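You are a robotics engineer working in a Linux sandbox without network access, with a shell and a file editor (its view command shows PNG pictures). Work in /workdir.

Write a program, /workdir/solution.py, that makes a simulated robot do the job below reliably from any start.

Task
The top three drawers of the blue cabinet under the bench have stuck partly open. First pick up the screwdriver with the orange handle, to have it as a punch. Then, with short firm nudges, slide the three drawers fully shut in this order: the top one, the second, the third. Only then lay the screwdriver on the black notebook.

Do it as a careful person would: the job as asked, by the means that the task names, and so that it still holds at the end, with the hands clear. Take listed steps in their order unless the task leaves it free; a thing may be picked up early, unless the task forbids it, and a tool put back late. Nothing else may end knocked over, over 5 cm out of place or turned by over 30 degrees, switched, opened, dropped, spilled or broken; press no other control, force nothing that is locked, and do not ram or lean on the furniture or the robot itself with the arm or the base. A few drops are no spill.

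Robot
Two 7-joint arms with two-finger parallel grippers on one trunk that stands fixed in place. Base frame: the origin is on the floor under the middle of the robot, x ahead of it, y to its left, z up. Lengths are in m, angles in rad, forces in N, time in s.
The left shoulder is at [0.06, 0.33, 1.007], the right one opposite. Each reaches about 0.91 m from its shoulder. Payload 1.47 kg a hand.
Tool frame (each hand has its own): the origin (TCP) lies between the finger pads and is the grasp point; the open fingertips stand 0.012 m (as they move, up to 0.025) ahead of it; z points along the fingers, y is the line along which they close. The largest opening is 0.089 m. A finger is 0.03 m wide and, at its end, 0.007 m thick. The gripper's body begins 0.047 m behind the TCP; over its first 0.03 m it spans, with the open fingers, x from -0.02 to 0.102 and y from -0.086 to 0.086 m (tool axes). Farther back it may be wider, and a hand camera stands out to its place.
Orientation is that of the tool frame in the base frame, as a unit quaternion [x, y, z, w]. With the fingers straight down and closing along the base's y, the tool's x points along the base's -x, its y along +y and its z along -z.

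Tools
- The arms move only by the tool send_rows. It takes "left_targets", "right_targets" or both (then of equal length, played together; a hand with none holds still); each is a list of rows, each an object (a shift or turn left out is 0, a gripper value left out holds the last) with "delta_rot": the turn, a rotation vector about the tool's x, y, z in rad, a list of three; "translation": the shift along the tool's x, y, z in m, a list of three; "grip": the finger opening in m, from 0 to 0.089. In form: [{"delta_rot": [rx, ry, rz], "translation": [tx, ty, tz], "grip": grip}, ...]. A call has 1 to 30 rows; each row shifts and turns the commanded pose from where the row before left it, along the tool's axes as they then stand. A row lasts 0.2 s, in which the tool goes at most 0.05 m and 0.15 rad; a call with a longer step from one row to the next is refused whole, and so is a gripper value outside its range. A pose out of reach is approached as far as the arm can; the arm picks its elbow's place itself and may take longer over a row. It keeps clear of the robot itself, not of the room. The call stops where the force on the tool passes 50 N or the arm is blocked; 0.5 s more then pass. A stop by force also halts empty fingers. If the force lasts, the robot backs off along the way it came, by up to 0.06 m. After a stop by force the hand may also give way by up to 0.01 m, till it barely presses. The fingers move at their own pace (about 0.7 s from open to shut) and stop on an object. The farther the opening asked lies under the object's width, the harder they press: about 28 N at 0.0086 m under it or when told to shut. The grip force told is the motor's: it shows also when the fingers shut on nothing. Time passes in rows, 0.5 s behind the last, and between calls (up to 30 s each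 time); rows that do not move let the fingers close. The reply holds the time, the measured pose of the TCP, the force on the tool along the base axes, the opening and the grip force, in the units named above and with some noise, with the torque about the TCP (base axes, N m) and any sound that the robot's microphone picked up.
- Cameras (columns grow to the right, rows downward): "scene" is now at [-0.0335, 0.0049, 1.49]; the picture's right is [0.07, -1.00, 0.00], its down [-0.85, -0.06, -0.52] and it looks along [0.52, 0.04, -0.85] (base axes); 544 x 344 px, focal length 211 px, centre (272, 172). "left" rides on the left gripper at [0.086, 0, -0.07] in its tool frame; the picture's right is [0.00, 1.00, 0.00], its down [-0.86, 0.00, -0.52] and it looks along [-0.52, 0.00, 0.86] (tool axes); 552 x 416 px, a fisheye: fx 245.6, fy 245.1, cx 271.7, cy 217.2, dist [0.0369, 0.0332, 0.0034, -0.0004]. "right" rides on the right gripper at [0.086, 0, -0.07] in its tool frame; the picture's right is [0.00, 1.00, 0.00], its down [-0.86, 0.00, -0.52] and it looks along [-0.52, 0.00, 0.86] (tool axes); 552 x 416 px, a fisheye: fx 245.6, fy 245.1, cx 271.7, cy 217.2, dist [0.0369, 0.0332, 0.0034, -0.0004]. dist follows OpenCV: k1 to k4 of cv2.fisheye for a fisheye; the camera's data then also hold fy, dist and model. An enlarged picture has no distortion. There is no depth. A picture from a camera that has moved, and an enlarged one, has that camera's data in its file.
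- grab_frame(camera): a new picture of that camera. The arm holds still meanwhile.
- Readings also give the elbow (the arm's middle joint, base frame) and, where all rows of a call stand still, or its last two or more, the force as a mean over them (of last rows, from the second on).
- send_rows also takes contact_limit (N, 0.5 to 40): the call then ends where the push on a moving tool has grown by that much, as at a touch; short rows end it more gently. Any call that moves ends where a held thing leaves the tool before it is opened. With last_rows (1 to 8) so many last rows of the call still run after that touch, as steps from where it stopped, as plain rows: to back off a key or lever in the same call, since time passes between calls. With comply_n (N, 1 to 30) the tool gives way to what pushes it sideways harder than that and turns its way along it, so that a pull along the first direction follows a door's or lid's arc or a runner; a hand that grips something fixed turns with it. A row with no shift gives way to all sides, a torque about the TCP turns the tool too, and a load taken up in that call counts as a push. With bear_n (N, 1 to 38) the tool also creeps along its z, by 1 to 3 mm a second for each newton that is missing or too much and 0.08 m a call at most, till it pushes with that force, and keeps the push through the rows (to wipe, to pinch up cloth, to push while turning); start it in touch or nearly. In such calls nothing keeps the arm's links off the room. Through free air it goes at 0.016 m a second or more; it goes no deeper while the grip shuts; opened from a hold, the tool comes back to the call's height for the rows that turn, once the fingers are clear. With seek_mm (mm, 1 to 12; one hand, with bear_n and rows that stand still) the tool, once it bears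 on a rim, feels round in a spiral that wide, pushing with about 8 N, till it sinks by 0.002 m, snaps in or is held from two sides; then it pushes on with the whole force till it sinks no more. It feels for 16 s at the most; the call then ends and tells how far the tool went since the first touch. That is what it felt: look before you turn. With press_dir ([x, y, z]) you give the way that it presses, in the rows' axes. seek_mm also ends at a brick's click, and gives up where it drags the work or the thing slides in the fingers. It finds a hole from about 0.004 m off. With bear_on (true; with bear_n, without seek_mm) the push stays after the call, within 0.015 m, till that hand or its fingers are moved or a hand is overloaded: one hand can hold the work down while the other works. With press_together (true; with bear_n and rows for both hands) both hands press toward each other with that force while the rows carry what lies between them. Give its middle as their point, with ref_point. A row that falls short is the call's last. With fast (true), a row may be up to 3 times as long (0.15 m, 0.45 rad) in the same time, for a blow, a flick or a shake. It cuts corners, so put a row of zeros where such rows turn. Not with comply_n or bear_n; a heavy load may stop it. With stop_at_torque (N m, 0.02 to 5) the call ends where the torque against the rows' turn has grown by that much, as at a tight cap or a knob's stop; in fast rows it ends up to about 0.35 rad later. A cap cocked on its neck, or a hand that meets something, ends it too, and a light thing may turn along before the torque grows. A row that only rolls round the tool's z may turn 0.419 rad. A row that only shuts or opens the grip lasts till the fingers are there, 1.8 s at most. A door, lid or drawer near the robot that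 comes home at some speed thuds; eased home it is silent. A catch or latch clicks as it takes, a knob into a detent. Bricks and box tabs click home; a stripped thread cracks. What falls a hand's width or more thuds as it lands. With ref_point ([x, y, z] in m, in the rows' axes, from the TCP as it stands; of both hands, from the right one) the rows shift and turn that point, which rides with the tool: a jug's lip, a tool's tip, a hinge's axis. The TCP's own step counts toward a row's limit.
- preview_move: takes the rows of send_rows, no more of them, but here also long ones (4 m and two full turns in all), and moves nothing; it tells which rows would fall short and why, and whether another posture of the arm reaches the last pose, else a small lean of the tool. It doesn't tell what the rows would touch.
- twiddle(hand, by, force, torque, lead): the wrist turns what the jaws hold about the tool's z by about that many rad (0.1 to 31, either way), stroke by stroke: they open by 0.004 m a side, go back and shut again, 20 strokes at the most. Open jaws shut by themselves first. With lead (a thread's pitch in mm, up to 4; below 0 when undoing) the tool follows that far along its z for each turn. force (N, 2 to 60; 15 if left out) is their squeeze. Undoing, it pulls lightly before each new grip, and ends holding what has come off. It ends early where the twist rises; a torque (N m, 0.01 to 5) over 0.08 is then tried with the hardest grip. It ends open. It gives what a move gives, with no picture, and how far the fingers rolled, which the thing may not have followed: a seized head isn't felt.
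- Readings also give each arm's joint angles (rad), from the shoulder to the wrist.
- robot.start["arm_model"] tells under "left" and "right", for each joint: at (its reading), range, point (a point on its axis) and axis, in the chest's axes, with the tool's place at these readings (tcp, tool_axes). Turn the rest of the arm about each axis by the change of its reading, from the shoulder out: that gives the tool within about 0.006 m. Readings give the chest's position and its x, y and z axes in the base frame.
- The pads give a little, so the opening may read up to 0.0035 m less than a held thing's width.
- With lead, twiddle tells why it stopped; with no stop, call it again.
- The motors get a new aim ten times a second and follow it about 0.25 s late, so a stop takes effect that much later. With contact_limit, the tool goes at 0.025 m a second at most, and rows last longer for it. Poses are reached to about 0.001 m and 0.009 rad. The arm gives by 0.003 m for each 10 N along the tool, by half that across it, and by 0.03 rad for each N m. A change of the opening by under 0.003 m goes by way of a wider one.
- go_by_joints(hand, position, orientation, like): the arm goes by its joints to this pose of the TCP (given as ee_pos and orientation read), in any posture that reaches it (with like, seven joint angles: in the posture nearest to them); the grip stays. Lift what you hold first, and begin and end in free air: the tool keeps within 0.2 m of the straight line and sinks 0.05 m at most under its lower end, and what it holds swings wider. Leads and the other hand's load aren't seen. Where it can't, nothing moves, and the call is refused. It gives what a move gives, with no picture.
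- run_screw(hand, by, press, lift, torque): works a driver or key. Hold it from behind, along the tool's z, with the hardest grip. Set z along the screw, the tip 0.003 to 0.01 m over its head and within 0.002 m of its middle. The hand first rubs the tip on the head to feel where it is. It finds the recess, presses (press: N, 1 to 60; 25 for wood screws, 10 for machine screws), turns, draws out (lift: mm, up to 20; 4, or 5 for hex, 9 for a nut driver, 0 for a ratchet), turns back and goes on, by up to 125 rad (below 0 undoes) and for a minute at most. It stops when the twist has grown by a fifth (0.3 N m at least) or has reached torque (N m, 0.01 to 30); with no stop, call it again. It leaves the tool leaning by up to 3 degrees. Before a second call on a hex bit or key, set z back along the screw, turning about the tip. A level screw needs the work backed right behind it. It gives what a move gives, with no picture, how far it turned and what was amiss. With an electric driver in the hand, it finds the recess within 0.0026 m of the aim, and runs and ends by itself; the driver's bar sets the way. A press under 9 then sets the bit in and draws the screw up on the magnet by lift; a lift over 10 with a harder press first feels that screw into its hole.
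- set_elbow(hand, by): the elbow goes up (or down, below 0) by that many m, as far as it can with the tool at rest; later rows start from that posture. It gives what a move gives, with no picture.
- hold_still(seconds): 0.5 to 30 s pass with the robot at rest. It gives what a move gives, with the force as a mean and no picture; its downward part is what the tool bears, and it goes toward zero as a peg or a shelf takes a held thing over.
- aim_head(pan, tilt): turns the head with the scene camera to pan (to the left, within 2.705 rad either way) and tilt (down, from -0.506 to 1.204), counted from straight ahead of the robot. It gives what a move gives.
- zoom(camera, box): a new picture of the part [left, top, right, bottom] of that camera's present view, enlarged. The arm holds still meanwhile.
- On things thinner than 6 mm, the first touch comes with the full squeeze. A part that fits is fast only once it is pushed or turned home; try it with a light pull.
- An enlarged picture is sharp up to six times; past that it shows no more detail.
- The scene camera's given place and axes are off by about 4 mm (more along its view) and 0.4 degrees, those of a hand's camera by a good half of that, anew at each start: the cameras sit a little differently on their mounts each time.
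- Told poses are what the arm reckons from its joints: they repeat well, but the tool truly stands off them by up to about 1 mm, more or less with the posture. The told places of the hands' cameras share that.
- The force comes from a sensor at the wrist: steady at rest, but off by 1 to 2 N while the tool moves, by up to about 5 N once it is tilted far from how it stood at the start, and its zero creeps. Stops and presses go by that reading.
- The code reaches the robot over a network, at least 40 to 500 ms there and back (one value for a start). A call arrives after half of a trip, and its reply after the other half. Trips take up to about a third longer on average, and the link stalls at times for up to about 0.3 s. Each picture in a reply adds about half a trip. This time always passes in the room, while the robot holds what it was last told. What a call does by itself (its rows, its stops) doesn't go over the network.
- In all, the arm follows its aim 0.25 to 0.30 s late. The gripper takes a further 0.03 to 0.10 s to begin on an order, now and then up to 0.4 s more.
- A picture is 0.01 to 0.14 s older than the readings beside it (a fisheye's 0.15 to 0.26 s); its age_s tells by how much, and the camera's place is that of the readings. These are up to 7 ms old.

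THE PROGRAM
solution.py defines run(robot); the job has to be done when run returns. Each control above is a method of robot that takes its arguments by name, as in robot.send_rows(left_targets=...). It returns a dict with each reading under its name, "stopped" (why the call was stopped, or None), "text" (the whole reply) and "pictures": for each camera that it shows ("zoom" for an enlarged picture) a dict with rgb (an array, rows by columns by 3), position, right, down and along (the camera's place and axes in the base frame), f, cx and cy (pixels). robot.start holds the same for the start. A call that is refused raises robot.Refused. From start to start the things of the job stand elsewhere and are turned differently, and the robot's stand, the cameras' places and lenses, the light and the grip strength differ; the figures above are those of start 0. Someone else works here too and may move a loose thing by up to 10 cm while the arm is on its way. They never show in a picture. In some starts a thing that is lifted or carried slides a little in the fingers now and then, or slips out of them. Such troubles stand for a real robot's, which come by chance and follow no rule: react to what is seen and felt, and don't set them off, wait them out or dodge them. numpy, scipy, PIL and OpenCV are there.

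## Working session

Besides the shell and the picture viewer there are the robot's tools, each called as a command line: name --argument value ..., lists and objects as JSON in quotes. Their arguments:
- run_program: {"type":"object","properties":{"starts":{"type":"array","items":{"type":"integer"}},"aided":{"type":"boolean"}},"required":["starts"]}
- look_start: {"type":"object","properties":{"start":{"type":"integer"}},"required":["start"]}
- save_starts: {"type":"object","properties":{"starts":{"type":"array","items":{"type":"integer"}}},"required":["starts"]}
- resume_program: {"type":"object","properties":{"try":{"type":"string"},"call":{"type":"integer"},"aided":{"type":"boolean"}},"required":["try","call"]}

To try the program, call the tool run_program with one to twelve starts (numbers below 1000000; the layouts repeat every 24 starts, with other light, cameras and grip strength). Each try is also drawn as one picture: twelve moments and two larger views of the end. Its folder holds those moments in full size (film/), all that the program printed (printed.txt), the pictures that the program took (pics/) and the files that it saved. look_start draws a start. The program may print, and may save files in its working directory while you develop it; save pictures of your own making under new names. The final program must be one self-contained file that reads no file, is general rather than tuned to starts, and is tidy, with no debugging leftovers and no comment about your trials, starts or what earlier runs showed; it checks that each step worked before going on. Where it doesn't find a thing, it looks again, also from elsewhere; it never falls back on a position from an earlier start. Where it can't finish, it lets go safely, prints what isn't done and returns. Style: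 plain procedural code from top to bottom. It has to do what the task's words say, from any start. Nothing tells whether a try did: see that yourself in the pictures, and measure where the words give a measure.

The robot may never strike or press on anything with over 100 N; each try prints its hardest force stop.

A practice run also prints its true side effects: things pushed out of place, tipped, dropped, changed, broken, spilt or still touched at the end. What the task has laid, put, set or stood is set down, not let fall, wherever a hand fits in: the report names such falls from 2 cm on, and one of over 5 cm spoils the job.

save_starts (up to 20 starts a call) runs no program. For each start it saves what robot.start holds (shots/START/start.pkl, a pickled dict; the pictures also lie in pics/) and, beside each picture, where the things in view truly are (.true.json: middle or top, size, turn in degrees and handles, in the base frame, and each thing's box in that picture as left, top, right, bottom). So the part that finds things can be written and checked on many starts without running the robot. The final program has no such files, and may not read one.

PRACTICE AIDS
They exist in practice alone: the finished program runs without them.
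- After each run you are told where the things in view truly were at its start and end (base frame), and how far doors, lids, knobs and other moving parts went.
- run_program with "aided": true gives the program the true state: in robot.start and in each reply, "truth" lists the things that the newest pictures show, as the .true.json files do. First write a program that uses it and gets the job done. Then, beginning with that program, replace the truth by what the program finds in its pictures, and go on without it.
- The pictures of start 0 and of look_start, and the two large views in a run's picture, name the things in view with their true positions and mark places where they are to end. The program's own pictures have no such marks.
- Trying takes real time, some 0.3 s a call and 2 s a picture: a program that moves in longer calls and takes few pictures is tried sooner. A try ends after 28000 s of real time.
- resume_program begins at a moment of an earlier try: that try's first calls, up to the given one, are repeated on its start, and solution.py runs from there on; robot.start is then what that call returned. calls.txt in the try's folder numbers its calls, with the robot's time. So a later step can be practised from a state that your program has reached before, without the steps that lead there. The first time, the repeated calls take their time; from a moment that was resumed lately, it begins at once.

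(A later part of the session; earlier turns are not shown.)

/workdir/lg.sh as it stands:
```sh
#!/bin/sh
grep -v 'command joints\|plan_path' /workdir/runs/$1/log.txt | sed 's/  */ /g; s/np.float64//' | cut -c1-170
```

run_program --starts '[40,42,51,34,45,50,70,44,41,48,49,52]' --aided true

```text
start 40: the program ran to its end; ended at 228 s after 124 calls; force stops 0; side effects: none; picture: runs/030_start40/film.png
truly, at the start (base frame, m): cross screwdriver middle [0.585, -0.292, 0.915], turned -110.0 degrees; top drawer cabinet drawer middle [0.593, -0.1, 0.706], slid to 0.08 (shut 0.0, open 0.375); second drawer cabinet drawer middle [0.573, -0.1, 0.634], slid to 0.1 (shut 0.0, open 0.375); third drawer cabinet drawer middle [0.553, -0.1, 0.562], slid to 0.12 (shut 0.0, open 0.375); notebook middle [0.599, 0.298, 0.906], turned 70.0 degrees; emergency stop middle [0.8, 0.134, 0.984], slid to 0.0 (shut 0.0, open 0.008)
truly, at the end (base frame, m): cross screwdriver middle [0.598, 0.303, 0.928], turned 25.0 degrees; top drawer cabinet drawer middle [0.673, -0.1, 0.706], slid to -0.0 (shut 0.0, open 0.375); second drawer cabinet drawer middle [0.673, -0.1, 0.634], slid to -0.0 (shut 0.0, open 0.375); third drawer cabinet drawer middle [0.673, -0.1, 0.562], slid to -0.0 (shut 0.0, open 0.375); notebook middle [0.599, 0.298, 0.906], turned 70.0 degrees
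truly, parts that move: top drawer cabinet drawer slides from 0 (shut) to 375 (open) mm: 80 at the start, 0 to 80 on the way, -0 at the end; second drawer cabinet drawer slides from 0 (shut) to 375 (open) mm: 100 at the start, -0 to 100 on the way, -0 at the end; third drawer cabinet drawer slides from 0 (shut) to 375 (open) mm: 120 at the start, -0 to 120 on the way, -0 at the end; emergency stop slides from 0 (shut) to 8 (open) mm: 0 at the start, 0 to 0 on the way, 0 at the end; start button slides from 0 (shut) to 4 (open) mm: -0 at the start, -0 to -0 on the way, -0 at the end; focus button slides from 0 (shut) to 4 (open) mm: -0 at the start, -0 to -0 on the way, -0 at the end; gauge plunger slides from 0 (shut) to 25 (open) mm: -0 at the start, -0 to -0 on the way, -0 at the end; bath timer dial turns from 0 (shut) to 90 (open) degrees: 0 at the start, 0 to 0 on the way, 0 at the end
Done: the three drawers are shut and the screwdriver lies on the notebook.

start 42: the program ran to its end; ended at 230 s after 132 calls; force stops 0; side effects: none; picture: runs/030_start42/film.png
truly, at the start (base frame, m): cross screwdriver middle [0.597, -0.175, 0.915], turned -95.0 degrees; top drawer cabinet drawer middle [0.643, -0.15, 0.706], slid to 0.08 (shut 0.0, open 0.375); second drawer cabinet drawer middle [0.623, -0.15, 0.634], slid to 0.1 (shut 0.0, open 0.375); third drawer cabinet drawer middle [0.603, -0.15, 0.562], slid to 0.12 (shut 0.0, open 0.375); notebook middle [0.684, 0.222, 0.906], turned 161.0 degrees
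truly, at the end (base frame, m): cross screwdriver middle [0.658, 0.233, 0.926], turned 45.0 degrees; top drawer cabinet drawer middle [0.723, -0.15, 0.706], slid to 0.0 (shut 0.0, open 0.375); second drawer cabinet drawer middle [0.723, -0.15, 0.634], slid to -0.0 (shut 0.0, open 0.375); third drawer cabinet drawer middle [0.723, -0.15, 0.562], slid to -0.0 (shut 0.0, open 0.375); notebook middle [0.684, 0.222, 0.906], turned 161.0 degrees
truly, parts that move: top drawer cabinet drawer slides from 0 (shut) to 375 (open) mm: 80 at the start, 0 to 80 on the way, 0 at the end; second drawer cabinet drawer slides from 0 (shut) to 375 (open) mm: 100 at the start, 0 to 100 on the way, -0 at the end; third drawer cabinet drawer slides from 0 (shut) to 375 (open) mm: 120 at the start, 0 to 120 on the way, -0 at the end; start button slides from 0 (shut) to 4 (open) mm: -0 at the start, -0 to -0 on the way, -0 at the end; focus button slides from 0 (shut) to 4 (open) mm: -0 at the start, -0 to -0 on the way, -0 at the end; park button slides from 0 (shut) to 4 (open) mm: -0 at the start, -0 to -0 on the way, -0 at the end; reset button slides from 0 (shut) to 4 (open) mm: -0 at the start, -0 to -0 on the way, -0 at the end; emergency stop slides from 0 (shut) to 8 (open) mm: 0 at the start, 0 to 0 on the way, 0 at the end
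Trying again: the screwdriver slipped out of the fingers.
Done: the three drawers are shut and the screwdriver lies on the notebook.

start 51: the program ran to its end; ended at 180 s after 131 calls; force stops 0; side effects: none; picture: runs/030_start51/film.png
truly, at the start (base frame, m): cross screwdriver middle [0.771, -0.066, 0.915], turned -124.0 degrees; top drawer cabinet drawer middle [0.743, -0.05, 0.706], slid to 0.08 (shut 0.0, open 0.375); second drawer cabinet drawer middle [0.723, -0.05, 0.634], slid to 0.1 (shut 0.0, open 0.375); third drawer cabinet drawer middle [0.703, -0.05, 0.562], slid to 0.12 (shut 0.0, open 0.375); notebook middle [0.74, 0.175, 0.906], turned 169.0 degrees
truly, at the end (base frame, m): cross screwdriver middle [0.739, 0.177, 0.928], turned -72.0 degrees; top drawer cabinet drawer middle [0.823, -0.05, 0.706], slid to -0.0 (shut 0.0, open 0.375); second drawer cabinet drawer middle [0.823, -0.05, 0.634], slid to -0.0 (shut 0.0, open 0.375); third drawer cabinet drawer middle [0.823, -0.05, 0.562], slid to -0.0 (shut 0.0, open 0.375); notebook middle [0.74, 0.175, 0.906], turned 169.0 degrees
truly, parts that move: top drawer cabinet drawer slides from 0 (shut) to 375 (open) mm: 80 at the start, 0 to 80 on the way, -0 at the end; second drawer cabinet drawer slides from 0 (shut) to 375 (open) mm: 100 at the start, -0 to 100 on the way, -0 at the end; third drawer cabinet drawer slides from 0 (shut) to 375 (open) mm: 120 at the start, 0 to 120 on the way, -0 at the end; bath timer dial turns from 0 (shut) to 90 (open) degrees: 0 at the start, 0 to 0 on the way, 0 at the end; bath start button slides from 0 (shut) to 4 (open) mm: -0 at the start, -0 to -0 on the way, -0 at the end; extractor switch turns from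 0 (shut) to 90 (open) degrees: 0 at the start, 0 to 0 on the way, 0 at the end; gauge plunger slides from 0 (shut) to 25 (open) mm: -0 at the start, -0 to -0 on the way, -0 at the end; emergency stop slides from 0 (shut) to 8 (open) mm: 0 at the start, 0 to 0 on the way, 0 at the end
Trying again: the screwdriver slipped out of the fingers.
Done: the three drawers are shut and the screwdriver lies on the notebook.

start 34: the program ran to its end; ended at 157 s after 105 calls; force stops 0; side effects: none; picture: runs/030_start34/film.png
truly, at the start (base frame, m): cross screwdriver middle [0.636, -0.279, 0.915], turned 74.0 degrees; top drawer cabinet drawer middle [0.593, -0.15, 0.706], slid to 0.08 (shut 0.0, open 0.375); second drawer cabinet drawer middle [0.573, -0.15, 0.634], slid to 0.1 (shut 0.0, open 0.375); third drawer cabinet drawer middle [0.553, -0.15, 0.562], slid to 0.12 (shut 0.0, open 0.375); notebook middle [0.617, 0.172, 0.906], turned 119.0 degrees; emergency stop middle [0.8, 0.084, 0.984], slid to 0.0 (shut 0.0, open 0.008); gauge plunger middle [0.821, -0.055, 1.088], slid to -0.0 (shut 0.0, open 0.025); reset button middle [0.795, 0.164, 0.962], slid to -0.0 (shut 0.0, open 0.004)
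truly, at the end (base frame, m): cross screwdriver middle [0.613, 0.175, 0.928], turned 59.0 degrees; top drawer cabinet drawer middle [0.673, -0.15, 0.706], slid to -0.0 (shut 0.0, open 0.375); second drawer cabinet drawer middle [0.673, -0.15, 0.634], slid to -0.0 (shut 0.0, open 0.375); third drawer cabinet drawer middle [0.673, -0.15, 0.562], slid to -0.0 (shut 0.0, open 0.375); notebook middle [0.617, 0.172, 0.906], turned 119.0 degrees
truly, parts that move: top drawer cabinet drawer slides from 0 (shut) to 375 (open) mm: 80 at the start, -0 to 80 on the way, -0 at the end; second drawer cabinet drawer slides from 0 (shut) to 375 (open) mm: 100 at the start, -0 to 100 on the way, -0 at the end; third drawer cabinet drawer slides from 0 (shut) to 375 (open) mm: 120 at the start, -0 to 120 on the way, -0 at the end; emergency stop slides from 0 (shut) to 8 (open) mm: 0 at the start, 0 to 0 on the way, 0 at the end; gauge plunger slides from 0 (shut) to 25 (open) mm: -0 at the start, -0 to -0 on the way, -0 at the end; reset button slides from 0 (shut) to 4 (open) mm: -0 at the start, -0 to -0 on the way, -0 at the end; start button slides from 0 (shut) to 4 (open) mm: -0 at the start, -0 to -0 on the way, -0 at the end; focus button slides from 0 (shut) to 4 (open) mm: -0 at the start, -0 to -0 on the way, -0 at the end
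Done: the three drawers are shut and the screwdriver lies on the notebook.

start 45: the program ran to its end; ended at 187 s after 121 calls; force stops 0; side effects: none; picture: runs/030_start45/film.png
truly, at the start (base frame, m): cross screwdriver middle [0.553, -0.133, 0.915], turned -67.0 degrees; top drawer cabinet drawer middle [0.593, -0.1, 0.706], slid to 0.08 (shut 0.0, open 0.375); second drawer cabinet drawer middle [0.573, -0.1, 0.634], slid to 0.1 (shut 0.0, open 0.375); third drawer cabinet drawer middle [0.553, -0.1, 0.562], slid to 0.12 (shut 0.0, open 0.375); notebook middle [0.657, 0.128, 0.906], turned 14.0 degrees; emergency stop middle [0.8, 0.134, 0.984], slid to 0.0 (shut 0.0, open 0.008)
truly, at the end (base frame, m): cross screwdriver middle [0.658, 0.13, 0.928], turned 59.0 degrees; top drawer cabinet drawer middle [0.673, -0.1, 0.706], slid to -0.0 (shut 0.0, open 0.375); second drawer cabinet drawer middle [0.673, -0.1, 0.634], slid to -0.0 (shut 0.0, open 0.375); third drawer cabinet drawer middle [0.673, -0.1, 0.562], slid to -0.0 (shut 0.0, open 0.375); notebook middle [0.657, 0.128, 0.906], turned 14.0 degrees
truly, parts that move: top drawer cabinet drawer slides from 0 (shut) to 375 (open) mm: 80 at the start, 0 to 80 on the way, -0 at the end; second drawer cabinet drawer slides from 0 (shut) to 375 (open) mm: 100 at the start, 0 to 100 on the way, -0 at the end; third drawer cabinet drawer slides from 0 (shut) to 375 (open) mm: 120 at the start, 0 to 120 on the way, -0 at the end; emergency stop slides from 0 (shut) to 8 (open) mm: 0 at the start, 0 to 0 on the way, 0 at the end; start button slides from 0 (shut) to 4 (open) mm: -0 at the start, -0 to -0 on the way, -0 at the end; gauge plunger slides from 0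 (shut) to 25 (open) mm: -0 at the start, -0 to -0 on the way, -0 at the end; parts scale tare button slides from 0 (shut) to 2 (open) mm: -0 at the start, -0 to -0 on the way, -0 at the end; reset button slides from 0 (shut) to 4 (open) mm: -0 at the start, -0 to -0 on the way, -0 at the end
Done: the three drawers are shut and the screwdriver lies on the notebook.

start 50: the program ran to its end; ended at 73 s after 41 calls; force stops 0; side effects: cross screwdriver was let fall 5 cm into its place; picture: runs/030_start50/film.png
truly, at the start (base frame, m): cross screwdriver middle [0.714, -0.084, 0.915], turned -82.0 degrees; top drawer cabinet drawer middle [0.593, -0.2, 0.706], slid to 0.08 (shut 0.0, open 0.375); second drawer cabinet drawer middle [0.573, -0.2, 0.634], slid to 0.1 (shut 0.0, open 0.375); third drawer cabinet drawer middle [0.553, -0.2, 0.562], slid to 0.12 (shut 0.0, open 0.375); notebook middle [0.611, 0.171, 0.906], turned 165.0 degrees
truly, at the end (base frame, m): cross screwdriver middle [0.741, -0.071, 0.91], turned -79.0 degrees; top drawer cabinet drawer middle [0.593, -0.2, 0.706], slid to 0.08 (shut 0.0, open 0.375); second drawer cabinet drawer middle [0.573, -0.2, 0.634], slid to 0.1 (shut 0.0, open 0.375); third drawer cabinet drawer middle [0.553, -0.2, 0.562], slid to 0.12 (shut 0.0, open 0.375); notebook middle [0.611, 0.171, 0.906], turned 165.0 degrees
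truly, parts that move: top drawer cabinet drawer slides from 0 (shut) to 375 (open) mm: 80 at the start, 80 to 80 on the way, 80 at the end; second drawer cabinet drawer slides from 0 (shut) to 375 (open) mm: 100 at the start, 100 to 100 on the way, 100 at the end; third drawer cabinet drawer slides from 0 (shut) to 375 (open) mm: 120 at the start, 120 to 120 on the way, 120 at the end; gauge plunger slides from 0 (shut) to 25 (open) mm: -0 at the start, -0 to -0 on the way, -0 at the end; emergency stop slides from 0 (shut) to 8 (open) mm: 0 at the start, 0 to 0 on the way, 0 at the end; reset button slides from 0 (shut) to 4 (open) mm: -0 at the start, -0 to -0 on the way, -0 at the end; park button slides from 0 (shut) to 4 (open) mm: -0 at the start, -0 to -0 on the way, -0 at the end; main switch turns from 0 (shut) to 90 (open) degrees: 90 at the start, 90 to 90 on the way, 90 at the end
Trying again: the screwdriver slipped out of the fingers.
Trying again: no grasp reaches the screwdriver.
Trying again: no grasp reaches the screwdriver.
Trying again: no grasp reaches the screwdriver.
Trying again: no grasp reaches the screwdriver.
Trying again: no grasp reaches the screwdriver.
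Trying again: no grasp reaches the screwdriver.
Stopped, as too many steps went wrong. Not done: shutting the top drawer, shutting the second drawer, shutting the third drawer, laying the screwdriver on the notebook.

start 70: the program ran to its end; ended at 135 s after 95 calls; force stops 0; side effects: none; picture: runs/030_start70/film.png
truly, at the start (base frame, m): cross screwdriver middle [0.74, 0.26, 0.915], turned 133.0 degrees; top drawer cabinet drawer middle [0.525, 0.313, 0.706], slid to 0.08 (shut 0.0, open 0.375); second drawer cabinet drawer middle [0.511, 0.299, 0.634], slid to 0.1 (shut 0.0, open 0.375); third drawer cabinet drawer middle [0.497, 0.285, 0.562], slid to 0.12 (shut 0.0, open 0.375); notebook middle [0.438, 0.479, 0.906], turned 65.0 degrees; emergency stop middle [0.506, 0.625, 0.984], slid to 0.0 (shut 0.0, open 0.008); reset button middle [0.446, 0.678, 0.962], slid to -0.0 (shut 0.0, open 0.004); gauge plunger middle [0.619, 0.542, 1.088], slid to -0.0 (shut 0.0, open 0.025); park button middle [0.405, 0.719, 0.962], slid to -0.0 (shut 0.0, open 0.004); focus button middle [0.364, 0.76, 0.962], slid to -0.0 (shut 0.0, open 0.004); main switch middle [0.568, 0.687, 0.966], turned to 90.0 degrees (shut 0.0, open 90.0); text dial middle [0.503, 0.751, 0.967], turned to 0.0 degrees (shut 0.0, open 120.0); digital gauge middle [0.636, 0.559, 1.005], turned -45.0 degrees; start button middle [0.323, 0.801, 0.962], slid to -0.0 (shut 0.0, open 0.004); lamp switch middle [0.445, 0.81, 0.967], turned to 90.0 degrees (shut 0.0, open 90.0); laser switch middle [0.392, 0.862, 0.967], turned to 90.0 degrees (shut 0.0, open 90.0)
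truly, at the end (base frame, m): cross screwdriver middle [0.435, 0.481, 0.928], turned 124.0 degrees; top drawer cabinet drawer middle [0.582, 0.37, 0.706], slid to -0.0 (shut 0.0, open 0.375); second drawer cabinet drawer middle [0.582, 0.37, 0.634], slid to -0.0 (shut 0.0, open 0.375); third drawer cabinet drawer middle [0.582, 0.37, 0.562], slid to -0.0 (shut 0.0, open 0.375); notebook middle [0.438, 0.479, 0.906], turned 65.0 degrees
truly, parts that move: top drawer cabinet drawer slides from 0 (shut) to 375 (open) mm: 80 at the start, 0 to 80 on the way, -0 at the end; second drawer cabinet drawer slides from 0 (shut) to 375 (open) mm: 100 at the start, -0 to 100 on the way, -0 at the end; third drawer cabinet drawer slides from 0 (shut) to 375 (open) mm: 120 at the start, 0 to 120 on the way, -0 at the end; emergency stop slides from 0 (shut) to 8 (open) mm: 0 at the start, 0 to 0 on the way, 0 at the end; reset button slides from 0 (shut) to 4 (open) mm: -0 at the start, -0 to -0 on the way, -0 at the end; gauge plunger slides from 0 (shut) to 25 (open) mm: -0 at the start, -0 to -0 on the way, -0 at the end; park button slides from 0 (shut) to 4 (open) mm: -0 at the start, -0 to -0 on the way, -0 at the end; focus button slides from 0 (shut) to 4 (open) mm: -0 at the start, -0 to -0 on the way, -0 at the end
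Done: the three drawers are shut and the screwdriver lies on the notebook.

start 44: the program ran to its end; ended at 196 s after 144 calls; force stops 0; side effects: none; picture: runs/030_start44/film.png
truly, at the start (base frame, m): cross screwdriver middle [0.673, -0.321, 0.915], turned 97.0 degrees; top drawer cabinet drawer middle [0.693, -0.1, 0.706], slid to 0.08 (shut 0.0, open 0.375); second drawer cabinet drawer middle [0.673, -0.1, 0.634], slid to 0.1 (shut 0.0, open 0.375); third drawer cabinet drawer middle [0.653, -0.1, 0.562], slid to 0.12 (shut 0.0, open 0.375); notebook middle [0.7, 0.29, 0.906], turned 64.0 degrees
truly, at the end (base frame, m): cross screwdriver middle [0.707, 0.295, 0.928], turned -56.0 degrees; top drawer cabinet drawer middle [0.773, -0.1, 0.706], slid to -0.0 (shut 0.0, open 0.375); second drawer cabinet drawer middle [0.773, -0.1, 0.634], slid to -0.0 (shut 0.0, open 0.375); third drawer cabinet drawer middle [0.773, -0.1, 0.562], slid to -0.0 (shut 0.0, open 0.375); notebook middle [0.701, 0.29, 0.906], turned 64.0 degrees
truly, parts that move: top drawer cabinet drawer slides from 0 (shut) to 375 (open) mm: 80 at the start, 0 to 80 on the way, -0 at the end; second drawer cabinet drawer slides from 0 (shut) to 375 (open) mm: 100 at the start, -0 to 100 on the way, -0 at the end; third drawer cabinet drawer slides from 0 (shut) to 375 (open) mm: 120 at the start, 0 to 120 on the way, -0 at the end; gauge plunger slides from 0 (shut) to 25 (open) mm: -0 at the start, -0 to -0 on the way, -0 at the end; bath timer dial turns from 0 (shut) to 90 (open) degrees: 0 at the start, 0 to 0 on the way, 0 at the end; bath start button slides from 0 (shut) to 4 (open) mm: -0 at the start, -0 to -0 on the way, -0 at the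 end; extractor switch turns from 0 (shut) to 90 (open) degrees: 0 at the start, 0 to 0 on the way, 0 at the end; parts scale tare button slides from 0 (shut) to 2 (open) mm: -0 at the start, -0 to -0 on the way, -0 at the end
Done: the three drawers are shut and the screwdriver lies on the notebook.

start 41: the program ran to its end; ended at 149 s after 112 calls; force stops 0; side effects: none; picture: runs/030_start41/film.png
truly, at the start (base frame, m): cross screwdriver middle [0.598, -0.358, 0.915], turned -153.0 degrees; top drawer cabinet drawer middle [0.593, -0.15, 0.706], slid to 0.08 (shut 0.0, open 0.375); second drawer cabinet drawer middle [0.573, -0.15, 0.634], slid to 0.1 (shut 0.0, open 0.375); third drawer cabinet drawer middle [0.553, -0.15, 0.562], slid to 0.12 (shut 0.0, open 0.375); notebook middle [0.646, -0.097, 0.906], turned 170.0 degrees
truly, at the end (base frame, m): cross screwdriver middle [0.649, -0.096, 0.928], turned -70.0 degrees; top drawer cabinet drawer middle [0.673, -0.15, 0.706], slid to -0.0 (shut 0.0, open 0.375); second drawer cabinet drawer middle [0.673, -0.15, 0.634], slid to -0.0 (shut 0.0, open 0.375); third drawer cabinet drawer middle [0.673, -0.15, 0.562], slid to -0.0 (shut 0.0, open 0.375); notebook middle [0.646, -0.097, 0.906], turned 170.0 degrees
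truly, parts that move: top drawer cabinet drawer slides from 0 (shut) to 375 (open) mm: 80 at the start, 0 to 80 on the way, -0 at the end; second drawer cabinet drawer slides from 0 (shut) to 375 (open) mm: 100 at the start, -0 to 100 on the way, -0 at the end; third drawer cabinet drawer slides from 0 (shut) to 375 (open) mm: 120 at the start, 0 to 120 on the way, -0 at the end; park button slides from 0 (shut) to 4 (open) mm: -0 at the start, -0 to -0 on the way, -0 at the end; reset button slides from 0 (shut) to 4 (open) mm: -0 at the start, -0 to -0 on the way, -0 at the end; gauge plunger slides from 0 (shut) to 25 (open) mm: -0 at the start, -0 to -0 on the way, -0 at the end; emergency stop slides from 0 (shut) to 8 (open) mm: 0 at the start, 0 to 0 on the way, 0 at the end; bath timer dial turns from 0 (shut) to 90 (open) degrees: 0 at the start, 0 to 0 on the way, 0 at the end
Done: the three drawers are shut and the screwdriver lies on the notebook.

start 48: the program ran to its end; ended at 141 s after 111 calls; force stops 0; side effects: none; picture: runs/030_start48/film.png
truly, at the start (base frame, m): cross screwdriver middle [0.675, 0.024, 0.915], turned 3.0 degrees; top drawer cabinet drawer middle [0.702, 0.066, 0.706], slid to 0.08 (shut 0.0, open 0.375); second drawer cabinet drawer middle [0.688, 0.052, 0.634], slid to 0.1 (shut 0.0, open 0.375); third drawer cabinet drawer middle [0.674, 0.038, 0.562], slid to 0.12 (shut 0.0, open 0.375); notebook middle [0.539, 0.249, 0.906], turned -31.0 degrees; reset button middle [0.623, 0.431, 0.962], slid to -0.0 (shut 0.0, open 0.004); emergency stop middle [0.683, 0.378, 0.984], slid to 0.0 (shut 0.0, open 0.008); park button middle [0.582, 0.472, 0.962], slid to -0.0 (shut 0.0, open 0.004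); focus button middle [0.541, 0.513, 0.962], slid to -0.0 (shut 0.0, open 0.004)
truly, at the end (base frame, m): cross screwdriver middle [0.539, 0.255, 0.928], turned 28.0 degrees; top drawer cabinet drawer middle [0.759, 0.123, 0.706], slid to -0.0 (shut 0.0, open 0.375); second drawer cabinet drawer middle [0.759, 0.123, 0.634], slid to -0.0 (shut 0.0, open 0.375); third drawer cabinet drawer middle [0.759, 0.123, 0.562], slid to -0.0 (shut 0.0, open 0.375); notebook middle [0.539, 0.249, 0.906], turned -31.0 degrees; orange switch cable middle [0.436, 0.784, 1.069]; start button middle [0.5, 0.554, 0.962], slid to -0.0 (shut 0.0, open 0.004); focus button middle [0.541, 0.513, 0.962], slid to -0.0 (shut 0.0, open 0.004); laser switch middle [0.569, 0.615, 0.967], turned to 90.0 degrees (shut 0.0, open 90.0); park button middle [0.582, 0.472, 0.962], slid to -0.0 (shut 0.0, open 0.004); lamp switch middle [0.621, 0.562, 0.967], turned to 90.0 degrees (shut 0.0, open 90.0); reset button middle [0.623, 0.431, 0.962], slid to -0.0 (shut 0.0, open 0.004)
truly, parts that move: top drawer cabinet drawer slides from 0 (shut) to 375 (open) mm: 80 at the start, 0 to 80 on the way, -0 at the end; second drawer cabinet drawer slides from 0 (shut) to 375 (open) mm: 100 at the start, -0 to 100 on the way, -0 at the end; third drawer cabinet drawer slides from 0 (shut) to 375 (open) mm: 120 at the start, 0 to 120 on the way, -0 at the end; reset button slides from 0 (shut) to 4 (open) mm: -0 at the start, -0 to -0 on the way, -0 at the end; emergency stop slides from 0 (shut) to 8 (open) mm: 0 at the start, 0 to 0 on the way, 0 at the end; park button slides from 0 (shut) to 4 (open) mm: -0 at the start, -0 to -0 on the way, -0 at the end; focus button slides from 0 (shut) to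 4 (open) mm: -0 at the start, -0 to -0 on the way, -0 at the end; start button slides from 0 (shut) to 4 (open) mm: -0 at the start, -0 to -0 on the way, -0 at the end
Trying again: the notebook or the screwdriver has shifted.
Done: the three drawers are shut and the screwdriver lies on the notebook.

start 49: the program ran to its end; ended at 193 s after 137 calls; force stops 0; side effects: none; picture: runs/030_start49/film.png
truly, at the start (base frame, m): cross screwdriver middle [0.7, -0.204, 0.915], turned -68.0 degrees; top drawer cabinet drawer middle [0.693, 0.0, 0.706], slid to 0.08 (shut 0.0, open 0.375); second drawer cabinet drawer middle [0.673, 0.0, 0.634], slid to 0.1 (shut 0.0, open 0.375); third drawer cabinet drawer middle [0.653, 0.0, 0.562], slid to 0.12 (shut 0.0, open 0.375); notebook middle [0.658, 0.394, 0.906], turned -11.0 degrees
truly, at the end (base frame, m): cross screwdriver middle [0.664, 0.395, 0.928], turned -71.0 degrees; top drawer cabinet drawer middle [0.773, 0.0, 0.706], slid to -0.0 (shut 0.0, open 0.375); second drawer cabinet drawer middle [0.773, 0.0, 0.634], slid to -0.0 (shut 0.0, open 0.375); third drawer cabinet drawer middle [0.773, 0.0, 0.562], slid to -0.0 (shut 0.0, open 0.375); notebook middle [0.658, 0.394, 0.906], turned -11.0 degrees
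truly, parts that move: top drawer cabinet drawer slides from 0 (shut) to 375 (open) mm: 80 at the start, 0 to 80 on the way, -0 at the end; second drawer cabinet drawer slides from 0 (shut) to 375 (open) mm: 100 at the start, -0 to 100 on the way, -0 at the end; third drawer cabinet drawer slides from 0 (shut) to 375 (open) mm: 120 at the start, 0 to 120 on the way, -0 at the end; extractor switch turns from 0 (shut) to 90 (open) degrees: 0 at the start, 0 to 0 on the way, 0 at the end; bath timer dial turns from 0 (shut) to 90 (open) degrees: 0 at the start, 0 to 0 on the way, 0 at the end; reset button slides from 0 (shut) to 4 (open) mm: -0 at the start, -0 to -0 on the way, -0 at the end; emergency stop slides from 0 (shut) to 8 (open) mm: 0 at the start, 0 to 0 on the way, 0 at the end; park button slides from 0 (shut) to 4 (open) mm: -0 at the start, -0 to -0 on the way, -0 at the end
Trying again: the third drawer was not heard or felt to come home.
Trying again: the notebook or the screwdriver has shifted.
Done: the three drawers are shut and the screwdriver lies on the notebook.

start 52: the program ran to its end; ended at 183 s after 109 calls; force stops 0; side effects: none; picture: runs/030_start52/film.png
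truly, at the start (base frame, m): cross screwdriver middle [0.558, -0.235, 0.915], turned 146.0 degrees; top drawer cabinet drawer middle [0.593, -0.1, 0.706], slid to 0.08 (shut 0.0, open 0.375); second drawer cabinet drawer middle [0.573, -0.1, 0.634], slid to 0.1 (shut 0.0, open 0.375); third drawer cabinet drawer middle [0.553, -0.1, 0.562], slid to 0.12 (shut 0.0, open 0.375); notebook middle [0.6, 0.159, 0.906], turned -174.0 degrees; emergency stop middle [0.8, 0.134, 0.984], slid to 0.0 (shut 0.0, open 0.008); gauge plunger middle [0.821, -0.005, 1.088], slid to -0.0 (shut 0.0, open 0.025)
truly, at the end (base frame, m): cross screwdriver middle [0.584, 0.16, 0.928], turned 110.0 degrees; top drawer cabinet drawer middle [0.673, -0.1, 0.706], slid to -0.0 (shut 0.0, open 0.375); second drawer cabinet drawer middle [0.673, -0.1, 0.634], slid to -0.0 (shut 0.0, open 0.375); third drawer cabinet drawer middle [0.673, -0.1, 0.562], slid to -0.0 (shut 0.0, open 0.375); notebook middle [0.6, 0.159, 0.906], turned -173.0 degrees
truly, parts that move: top drawer cabinet drawer slides from 0 (shut) to 375 (open) mm: 80 at the start, 0 to 80 on the way, -0 at the end; second drawer cabinet drawer slides from 0 (shut) to 375 (open) mm: 100 at the start, 0 to 100 on the way, -0 at the end; third drawer cabinet drawer slides from 0 (shut) to 375 (open) mm: 120 at the start, 0 to 120 on the way, -0 at the end; emergency stop slides from 0 (shut) to 8 (open) mm: 0 at the start, 0 to 0 on the way, 0 at the end; gauge plunger slides from 0 (shut) to 25 (open) mm: -0 at the start, -0 to -0 on the way, -0 at the end; start button slides from 0 (shut) to 4 (open) mm: -0 at the start, -0 to -0 on the way, -0 at the end; focus button slides from 0 (shut) to 4 (open) mm: -0 at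 the start, -0 to -0 on the way, -0 at the end; park button slides from 0 (shut) to 4 (open) mm: -0 at the start, -0 to -0 on the way, -0 at the end
Trying again: the notebook is not where it was.
Done: the three drawers are shut and the screwdriver lies on the notebook.
```

```bash
cd /workdir && ./lg.sh 030_start50 | head -40; echo; ./lg.sh 030_start49 | grep -v 'travel\|find_notebook' | sed -n 7,45p
```

```text
[ 5.2 #0] travel left cost 0.68 at [-0.231 0.775 1.12 ] q [ 0.235 -0.815 -0.676 2.06 -0.481 1.75 -2.702] (0.0s)
[ 8.3 #0] travel right cost 0.12 at [-0.144 0.05 1.217] q [ 1.481 -0.704 -0.35 1.946 -0.581 1.69 -2.067] (0.0s)
[ 8.3 #1] find_notebook [0.128 0.365 0.913] 75 err [-3.352 -2.935] -0.3 (1.2s)
[ 8.3 #1] find_screwdriver [0.227 0.166 0.915] -82 err [ 0.005 -2.41 0. ] -0.0 (0.5s)
[ 8.3 #1] find_openings [0.078 0.097 0.118] eye [-0.25 0.049 1.25 ] origin [ 0.478 -0.196 0. ] yaw -0.21 (0.0s)
[ 8.3 #1] centre_cabinet True origin [ 0.478 -0.208 0. ] (0.0s)
[ 8.3 #1] choose_grasp ('right', 1, (0.065)) (6.9s)
[ 8.3 #1] plan_pick 5.32 gap 0.045 variant [0.17 0. 0. ] (0.0s)
[ 31.4 #1] travel right cost 5.32 at [0.217 0.177 1.019] q [ 0.666 0.828 -0.489 0.785 0.321 1.422 1.772] (0.1s)
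[ 31.4 #2] find_screwdriver [0.23 0.179 0.915] -83 err [ 2.801 -1.855 0. ] -0.7 (0.5s)
[ 36.3 #2] command right [0.228 0.179 0.929] F [0.2, -0.3, -0.1] gap 0.0445 (0.0s)
[ 36.3 #3] fit_lying [0.231 0.179 0.915] -84 err [ 3.371 -2.041 0. ] -1.9 shares [0.489 0.903] (0.2s)
[ 38.5 #4] find_hold mid [-1.459 0. 17.804] pitch 2.2 true mid [-1.884 -0.376 14.672] pitch 3.4 y 0.03 0.08 0.1 0.12 (0.3s)
>>> Trying again: the screwdriver slipped out of the fingers.
[ 53.8 #4] travel right cost 0.91 at [-0.144 0.05 1.217] q [ 1.44 -0.728 -0.337 1.963 -0.575 1.69 -2.096] (0.1s)
[ 53.8 #5] find_notebook [0.128 0.375 0.913] 74 err [-3.119 -4.326] -0.6 (1.1s)
[ 53.8 #5] find_screwdriver [0.256 0.191 0.915] -75 err [ 3.967 -2.388 -2. ] 3.9 (0.4s)
[ 53.8 #5] choose_grasp None (0.2s)
>>> Trying again: no grasp reaches the screwdriver.
[ 57.2 #5] travel right cost 0.55 at [-0.144 0.05 1.217] q [ 1.441 -0.726 -0.338 1.962 -0.575 1.69 -2.094] (0.0s)
[ 57.2 #6] find_notebook [0.128 0.375 0.913] 74 err [-3.024 -4.383] -0.6 (1.2s)
[ 57.2 #6] find_screwdriver [0.256 0.191 0.915] -75 err [ 3.757 -1.504 -2. ] 4.0 (0.4s)
[ 57.2 #6] choose_grasp None (0.2s)
>>> Trying again: no grasp reaches the screwdriver.
[ 60.6 #6] travel right cost 0.43 at [-0.144 0.05 1.217] q [ 1.44 -0.727 -0.337 1.962 -0.575 1.69 -2.096] (0.0s)
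[ 60.6 #7] find_notebook [0.128 0.375 0.913] 74 err [-3.007 -4.361] -0.6 (1.1s)
[ 60.6 #7] find_screwdriver [0.255 0.191 0.915] -75 err [ 2.962 -1.694 -2. ] 4.0 (0.4s)
[ 60.6 #7] choose_grasp None (0.2s)
>>> Trying again: no grasp reaches the screwdriver.
[ 64.5 #7] travel right cost 0.91 at [-0.144 0.05 1.137] q [ 1.406 -0.835 -0.368 2.252 -0.613 1.518 -2.028] (0.0s)
[ 64.5 #8] find_notebook [0.128 0.374 0.913] 74 err [-4.415 -5.558] -0.8 (1.1s)
[ 64.5 #8] find_screwdriver [0.258 0.192 0.915] -74 err [ 5.295 -1.045 -2. ] 4.6 (0.4s)
[ 64.5 #8] choose_grasp None (0.2s)
>>> Trying again: no grasp reaches the screwdriver.
[ 68.2 #8] travel right cost 0.21 at [-0.144 0.05 1.217] q [ 1.441 -0.728 -0.336 1.963 -0.575 1.691 -2.094] (0.0s)
[ 68.2 #9] find_notebook [0.128 0.375 0.913] 74 err [-3.475 -4.706] -0.9 (1.2s)
[ 68.2 #9] find_screwdriver [0.256 0.191 0.915] -75 err [ 4.364 -2.342 -2. ] 3.9 (0.5s)
[ 68.2 #9] choose_grasp None (0.2s)
>>> Trying again: no grasp reaches the screwdriver.
[ 72.3 #9] travel right cost 0.95 at [-0.152 0.05 1.118] q [ 1.394 -0.77 -0.436 2.205 -0.473 1.553 -2.098] (0.0s)

[ 52.0 #2] command left [ 0.101 -0.14 0.93 ] F [0.0, 0.7, 0.0] gap 0.06 (0.0s)
[ 52.0 #3] fit_lying [ 0.104 -0.147 0.915] -68 err [ 3.526 -1.99 0. ] -0.1 shares [0.621 0.952] (0.2s)
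[ 53.6 #4] find_hold mid [ 2.468 0. 14.31 ] pitch 32.7 true mid [-2.594 -0.544 15.716] pitch 31.7 y 0.02 0.08 0.1 0.12 (0.4s)
[ 56.0 #5] find_hold mid [ 1.161 0. 17.603] pitch 32.8 true mid [-1.603 -0.393 15.789] pitch 32.7 y 0.02 0.08 0.1 0.12 (0.4s)
[ 56.0 #5] plan_nudges 0 cost 0.66 axis [ 0.966 -0. -0.259] fingers [ 0.524 0.841 -0.136] hinge load -0.00 (0.2s)
[ 67.8 #6] find_hold mid [-0.073 0. 16.113] pitch 33.7 true mid [-2.807 0.135 14.957] pitch 32.4 y 0.01 0.08 0.1 0.12 (0.3s)
[ 70.6 #7] find_hold mid [ 0.432 0. 16.163] pitch 33.4 true mid [-2.301 -0.916 14.577] pitch 32.5 y 0.01 0.0587 0.1 0.12 (0.3s)
[ 73.4 #8] find_hold mid [ 0.003 0. 16.234] pitch 33.5 true mid [-2.348 0.117 14.607] pitch 33.0 y -0.01 0.0369 0.1 0.12 (0.3s)
[ 76.2 #8] command left [-0.159 -0.015 0.779] F [1.7, 0.4, -1.8] gap 0.032 heard: click (0.0s)
[ 80.1 #8] command left [-0.136 -0.017 0.778] F [0.8, 0.6, -1.7] gap 0.032 stopped in row 12 (0.0s)
[ 81.1 #8] plan_nudges 1 cost 0.97 axis [ 0.966 -0.089 -0.243] fingers [ 0.533 0.736 -0.418] hinge load -0.00 (0.2s)
[ 85.6 #9] find_hold mid [ 0.626 0. 15.677] pitch 33.0 true mid [-2.385 0.07 14.959] pitch 31.8 y 0.01 -0.0 0.1 0.12 (0.4s)
[ 88.5 #10] find_hold mid [ 0.663 0. 15.689] pitch 33.2 true mid [-2.127 0.01 14.873] pitch 31.7 y 0.01 -0.0 0.0799 0.12 (0.4s)
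[ 91.3 #11] find_hold mid [ 0.218 0. 15.793] pitch 33.2 true mid [-2.456 0.219 14.535] pitch 31.8 y 0.00 -0.0 0.0575 0.12 (0.3s)
[ 94.0 #12] find_hold mid [ 0.837 0. 15.443] pitch 33.0 true mid [-2.274 0.27 14.686] pitch 31.6 y 0.01 -0.0 0.0355 0.12 0.0 (0.3s)
[ 101.9 #12] command left [-0.135 0.004 0.71 ] F [0.6, 0.2, -1.7] gap 0.032 stopped in row 13 heard: click (0.0s)
[ 103.8 #12] plan_nudges 2 cost 1.42 axis [ 0.866 -0.171 -0.47 ] fingers [ 0.474 0.696 -0.54 ] hinge load 0.00 (0.3s)
[ 112.0 #13] find_hold mid [-1.517 0. 13.77 ] pitch 35.2 true mid [-3.889 -0.411 13.239] pitch 35.1 y 0.01 -0.0 -0.0 0.12 (0.3s)
[ 114.9 #14] find_hold mid [-2.114 0. 14.116] pitch 35.2 true mid [-4.864 0.171 13.608] pitch 34.3 y 0.01 -0.0 -0.0 0.1001 (0.3s)
[ 117.8 #15] find_hold mid [-2.097 0. 14.156] pitch 35.3 true mid [-4.747 -0.034 14.06 ] pitch 34.2 y 0.02 -0.0 -0.0 0.0785 0.0 (0.3s)
[ 120.8 #16] find_hold mid [-2.605 0. 14.28 ] pitch 35.2 true mid [-4.815 0.255 13.832] pitch 34.2 y 0.02 -0.0 -0.0 0.0567 0.0 (0.3s)
[ 123.5 #17] find_hold mid [-2.583 0. 14.166] pitch 34.7 true mid [-4.952 -0.143 13.55 ] pitch 34.7 y 0.03 -0.0 -0.0 0.0357 0.0 (0.4s)
[ 127.2 #17] command left [-0.128 0.011 0.676] F [1.3, 0.0, -1.5] gap 0.032 heard: click (0.0s)
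[ 130.7 #17] command left [-0.115 0.012 0.675] F [0.2, 0.4, -1.8] gap 0.032 stopped in row 14 (0.0s)
[ 140.2 #18] find_openings [ 0.001 0. -0.001] eye [-0.246 0.049 1.25 ] origin [ 0.573 -0.007 0. ] yaw -0.00 (0.0s)
>>> Trying again: the third drawer was not heard or felt to come home.
[ 140.2 #18] plan_nudges 2 cost 1.14 axis [ 0.966 -0.089 -0.243] fingers [ 0.552 0.724 -0.414] hinge load -0.00 (0.3s)
[ 157.0 #18] command left [-0.126 0.001 0.636] F [1.1, 0.1, -1.7] gap 0.0316 stopped in row 18 (0.0s)
[ 168.4 #19] find_openings [ 0.01 -0.001 0.001] eye [-0.25 0.049 1.251] origin [ 0.573 -0.007 0. ] yaw -0.11 (0.0s)
[ 174.1 #21] find_hold mid [-6.622 0. 15.046] pitch 43.7 true mid [-9.907 0.329 13.532] pitch 44.9 y 0.00 -0.0 -0.0 -0.0 (0.3s)
>>> Trying again: the notebook or the screwdriver has shifted.
[ 177.2 #23] find_hold mid [-7.41 0. 15.213] pitch 43.8 true mid [-10.436 0.284 13.435] pitch 44.8 y -0.00 -0.0 -0.0 -0.0 (0.4s)
[ 184.6 #23] command left [0.068 0.455 0.946] F [0.3, 1.2, 0.3] gap 0.0316 stopped in row 13 (0.0s)
[ 187.2 #24] find_screwdriver [0.074 0.454 0.928] -71 err [ 2.987 -2.394 0. ] 0.1 (0.4s)
[ 192.9 #25] find_screwdriver [0.066 0.453 0.928] -72 err [-5.495 -3.105 0. ] -1.2 (0.4s)
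>>> Done: the three drawers are shut and the screwdriver lies on the notebook.
```

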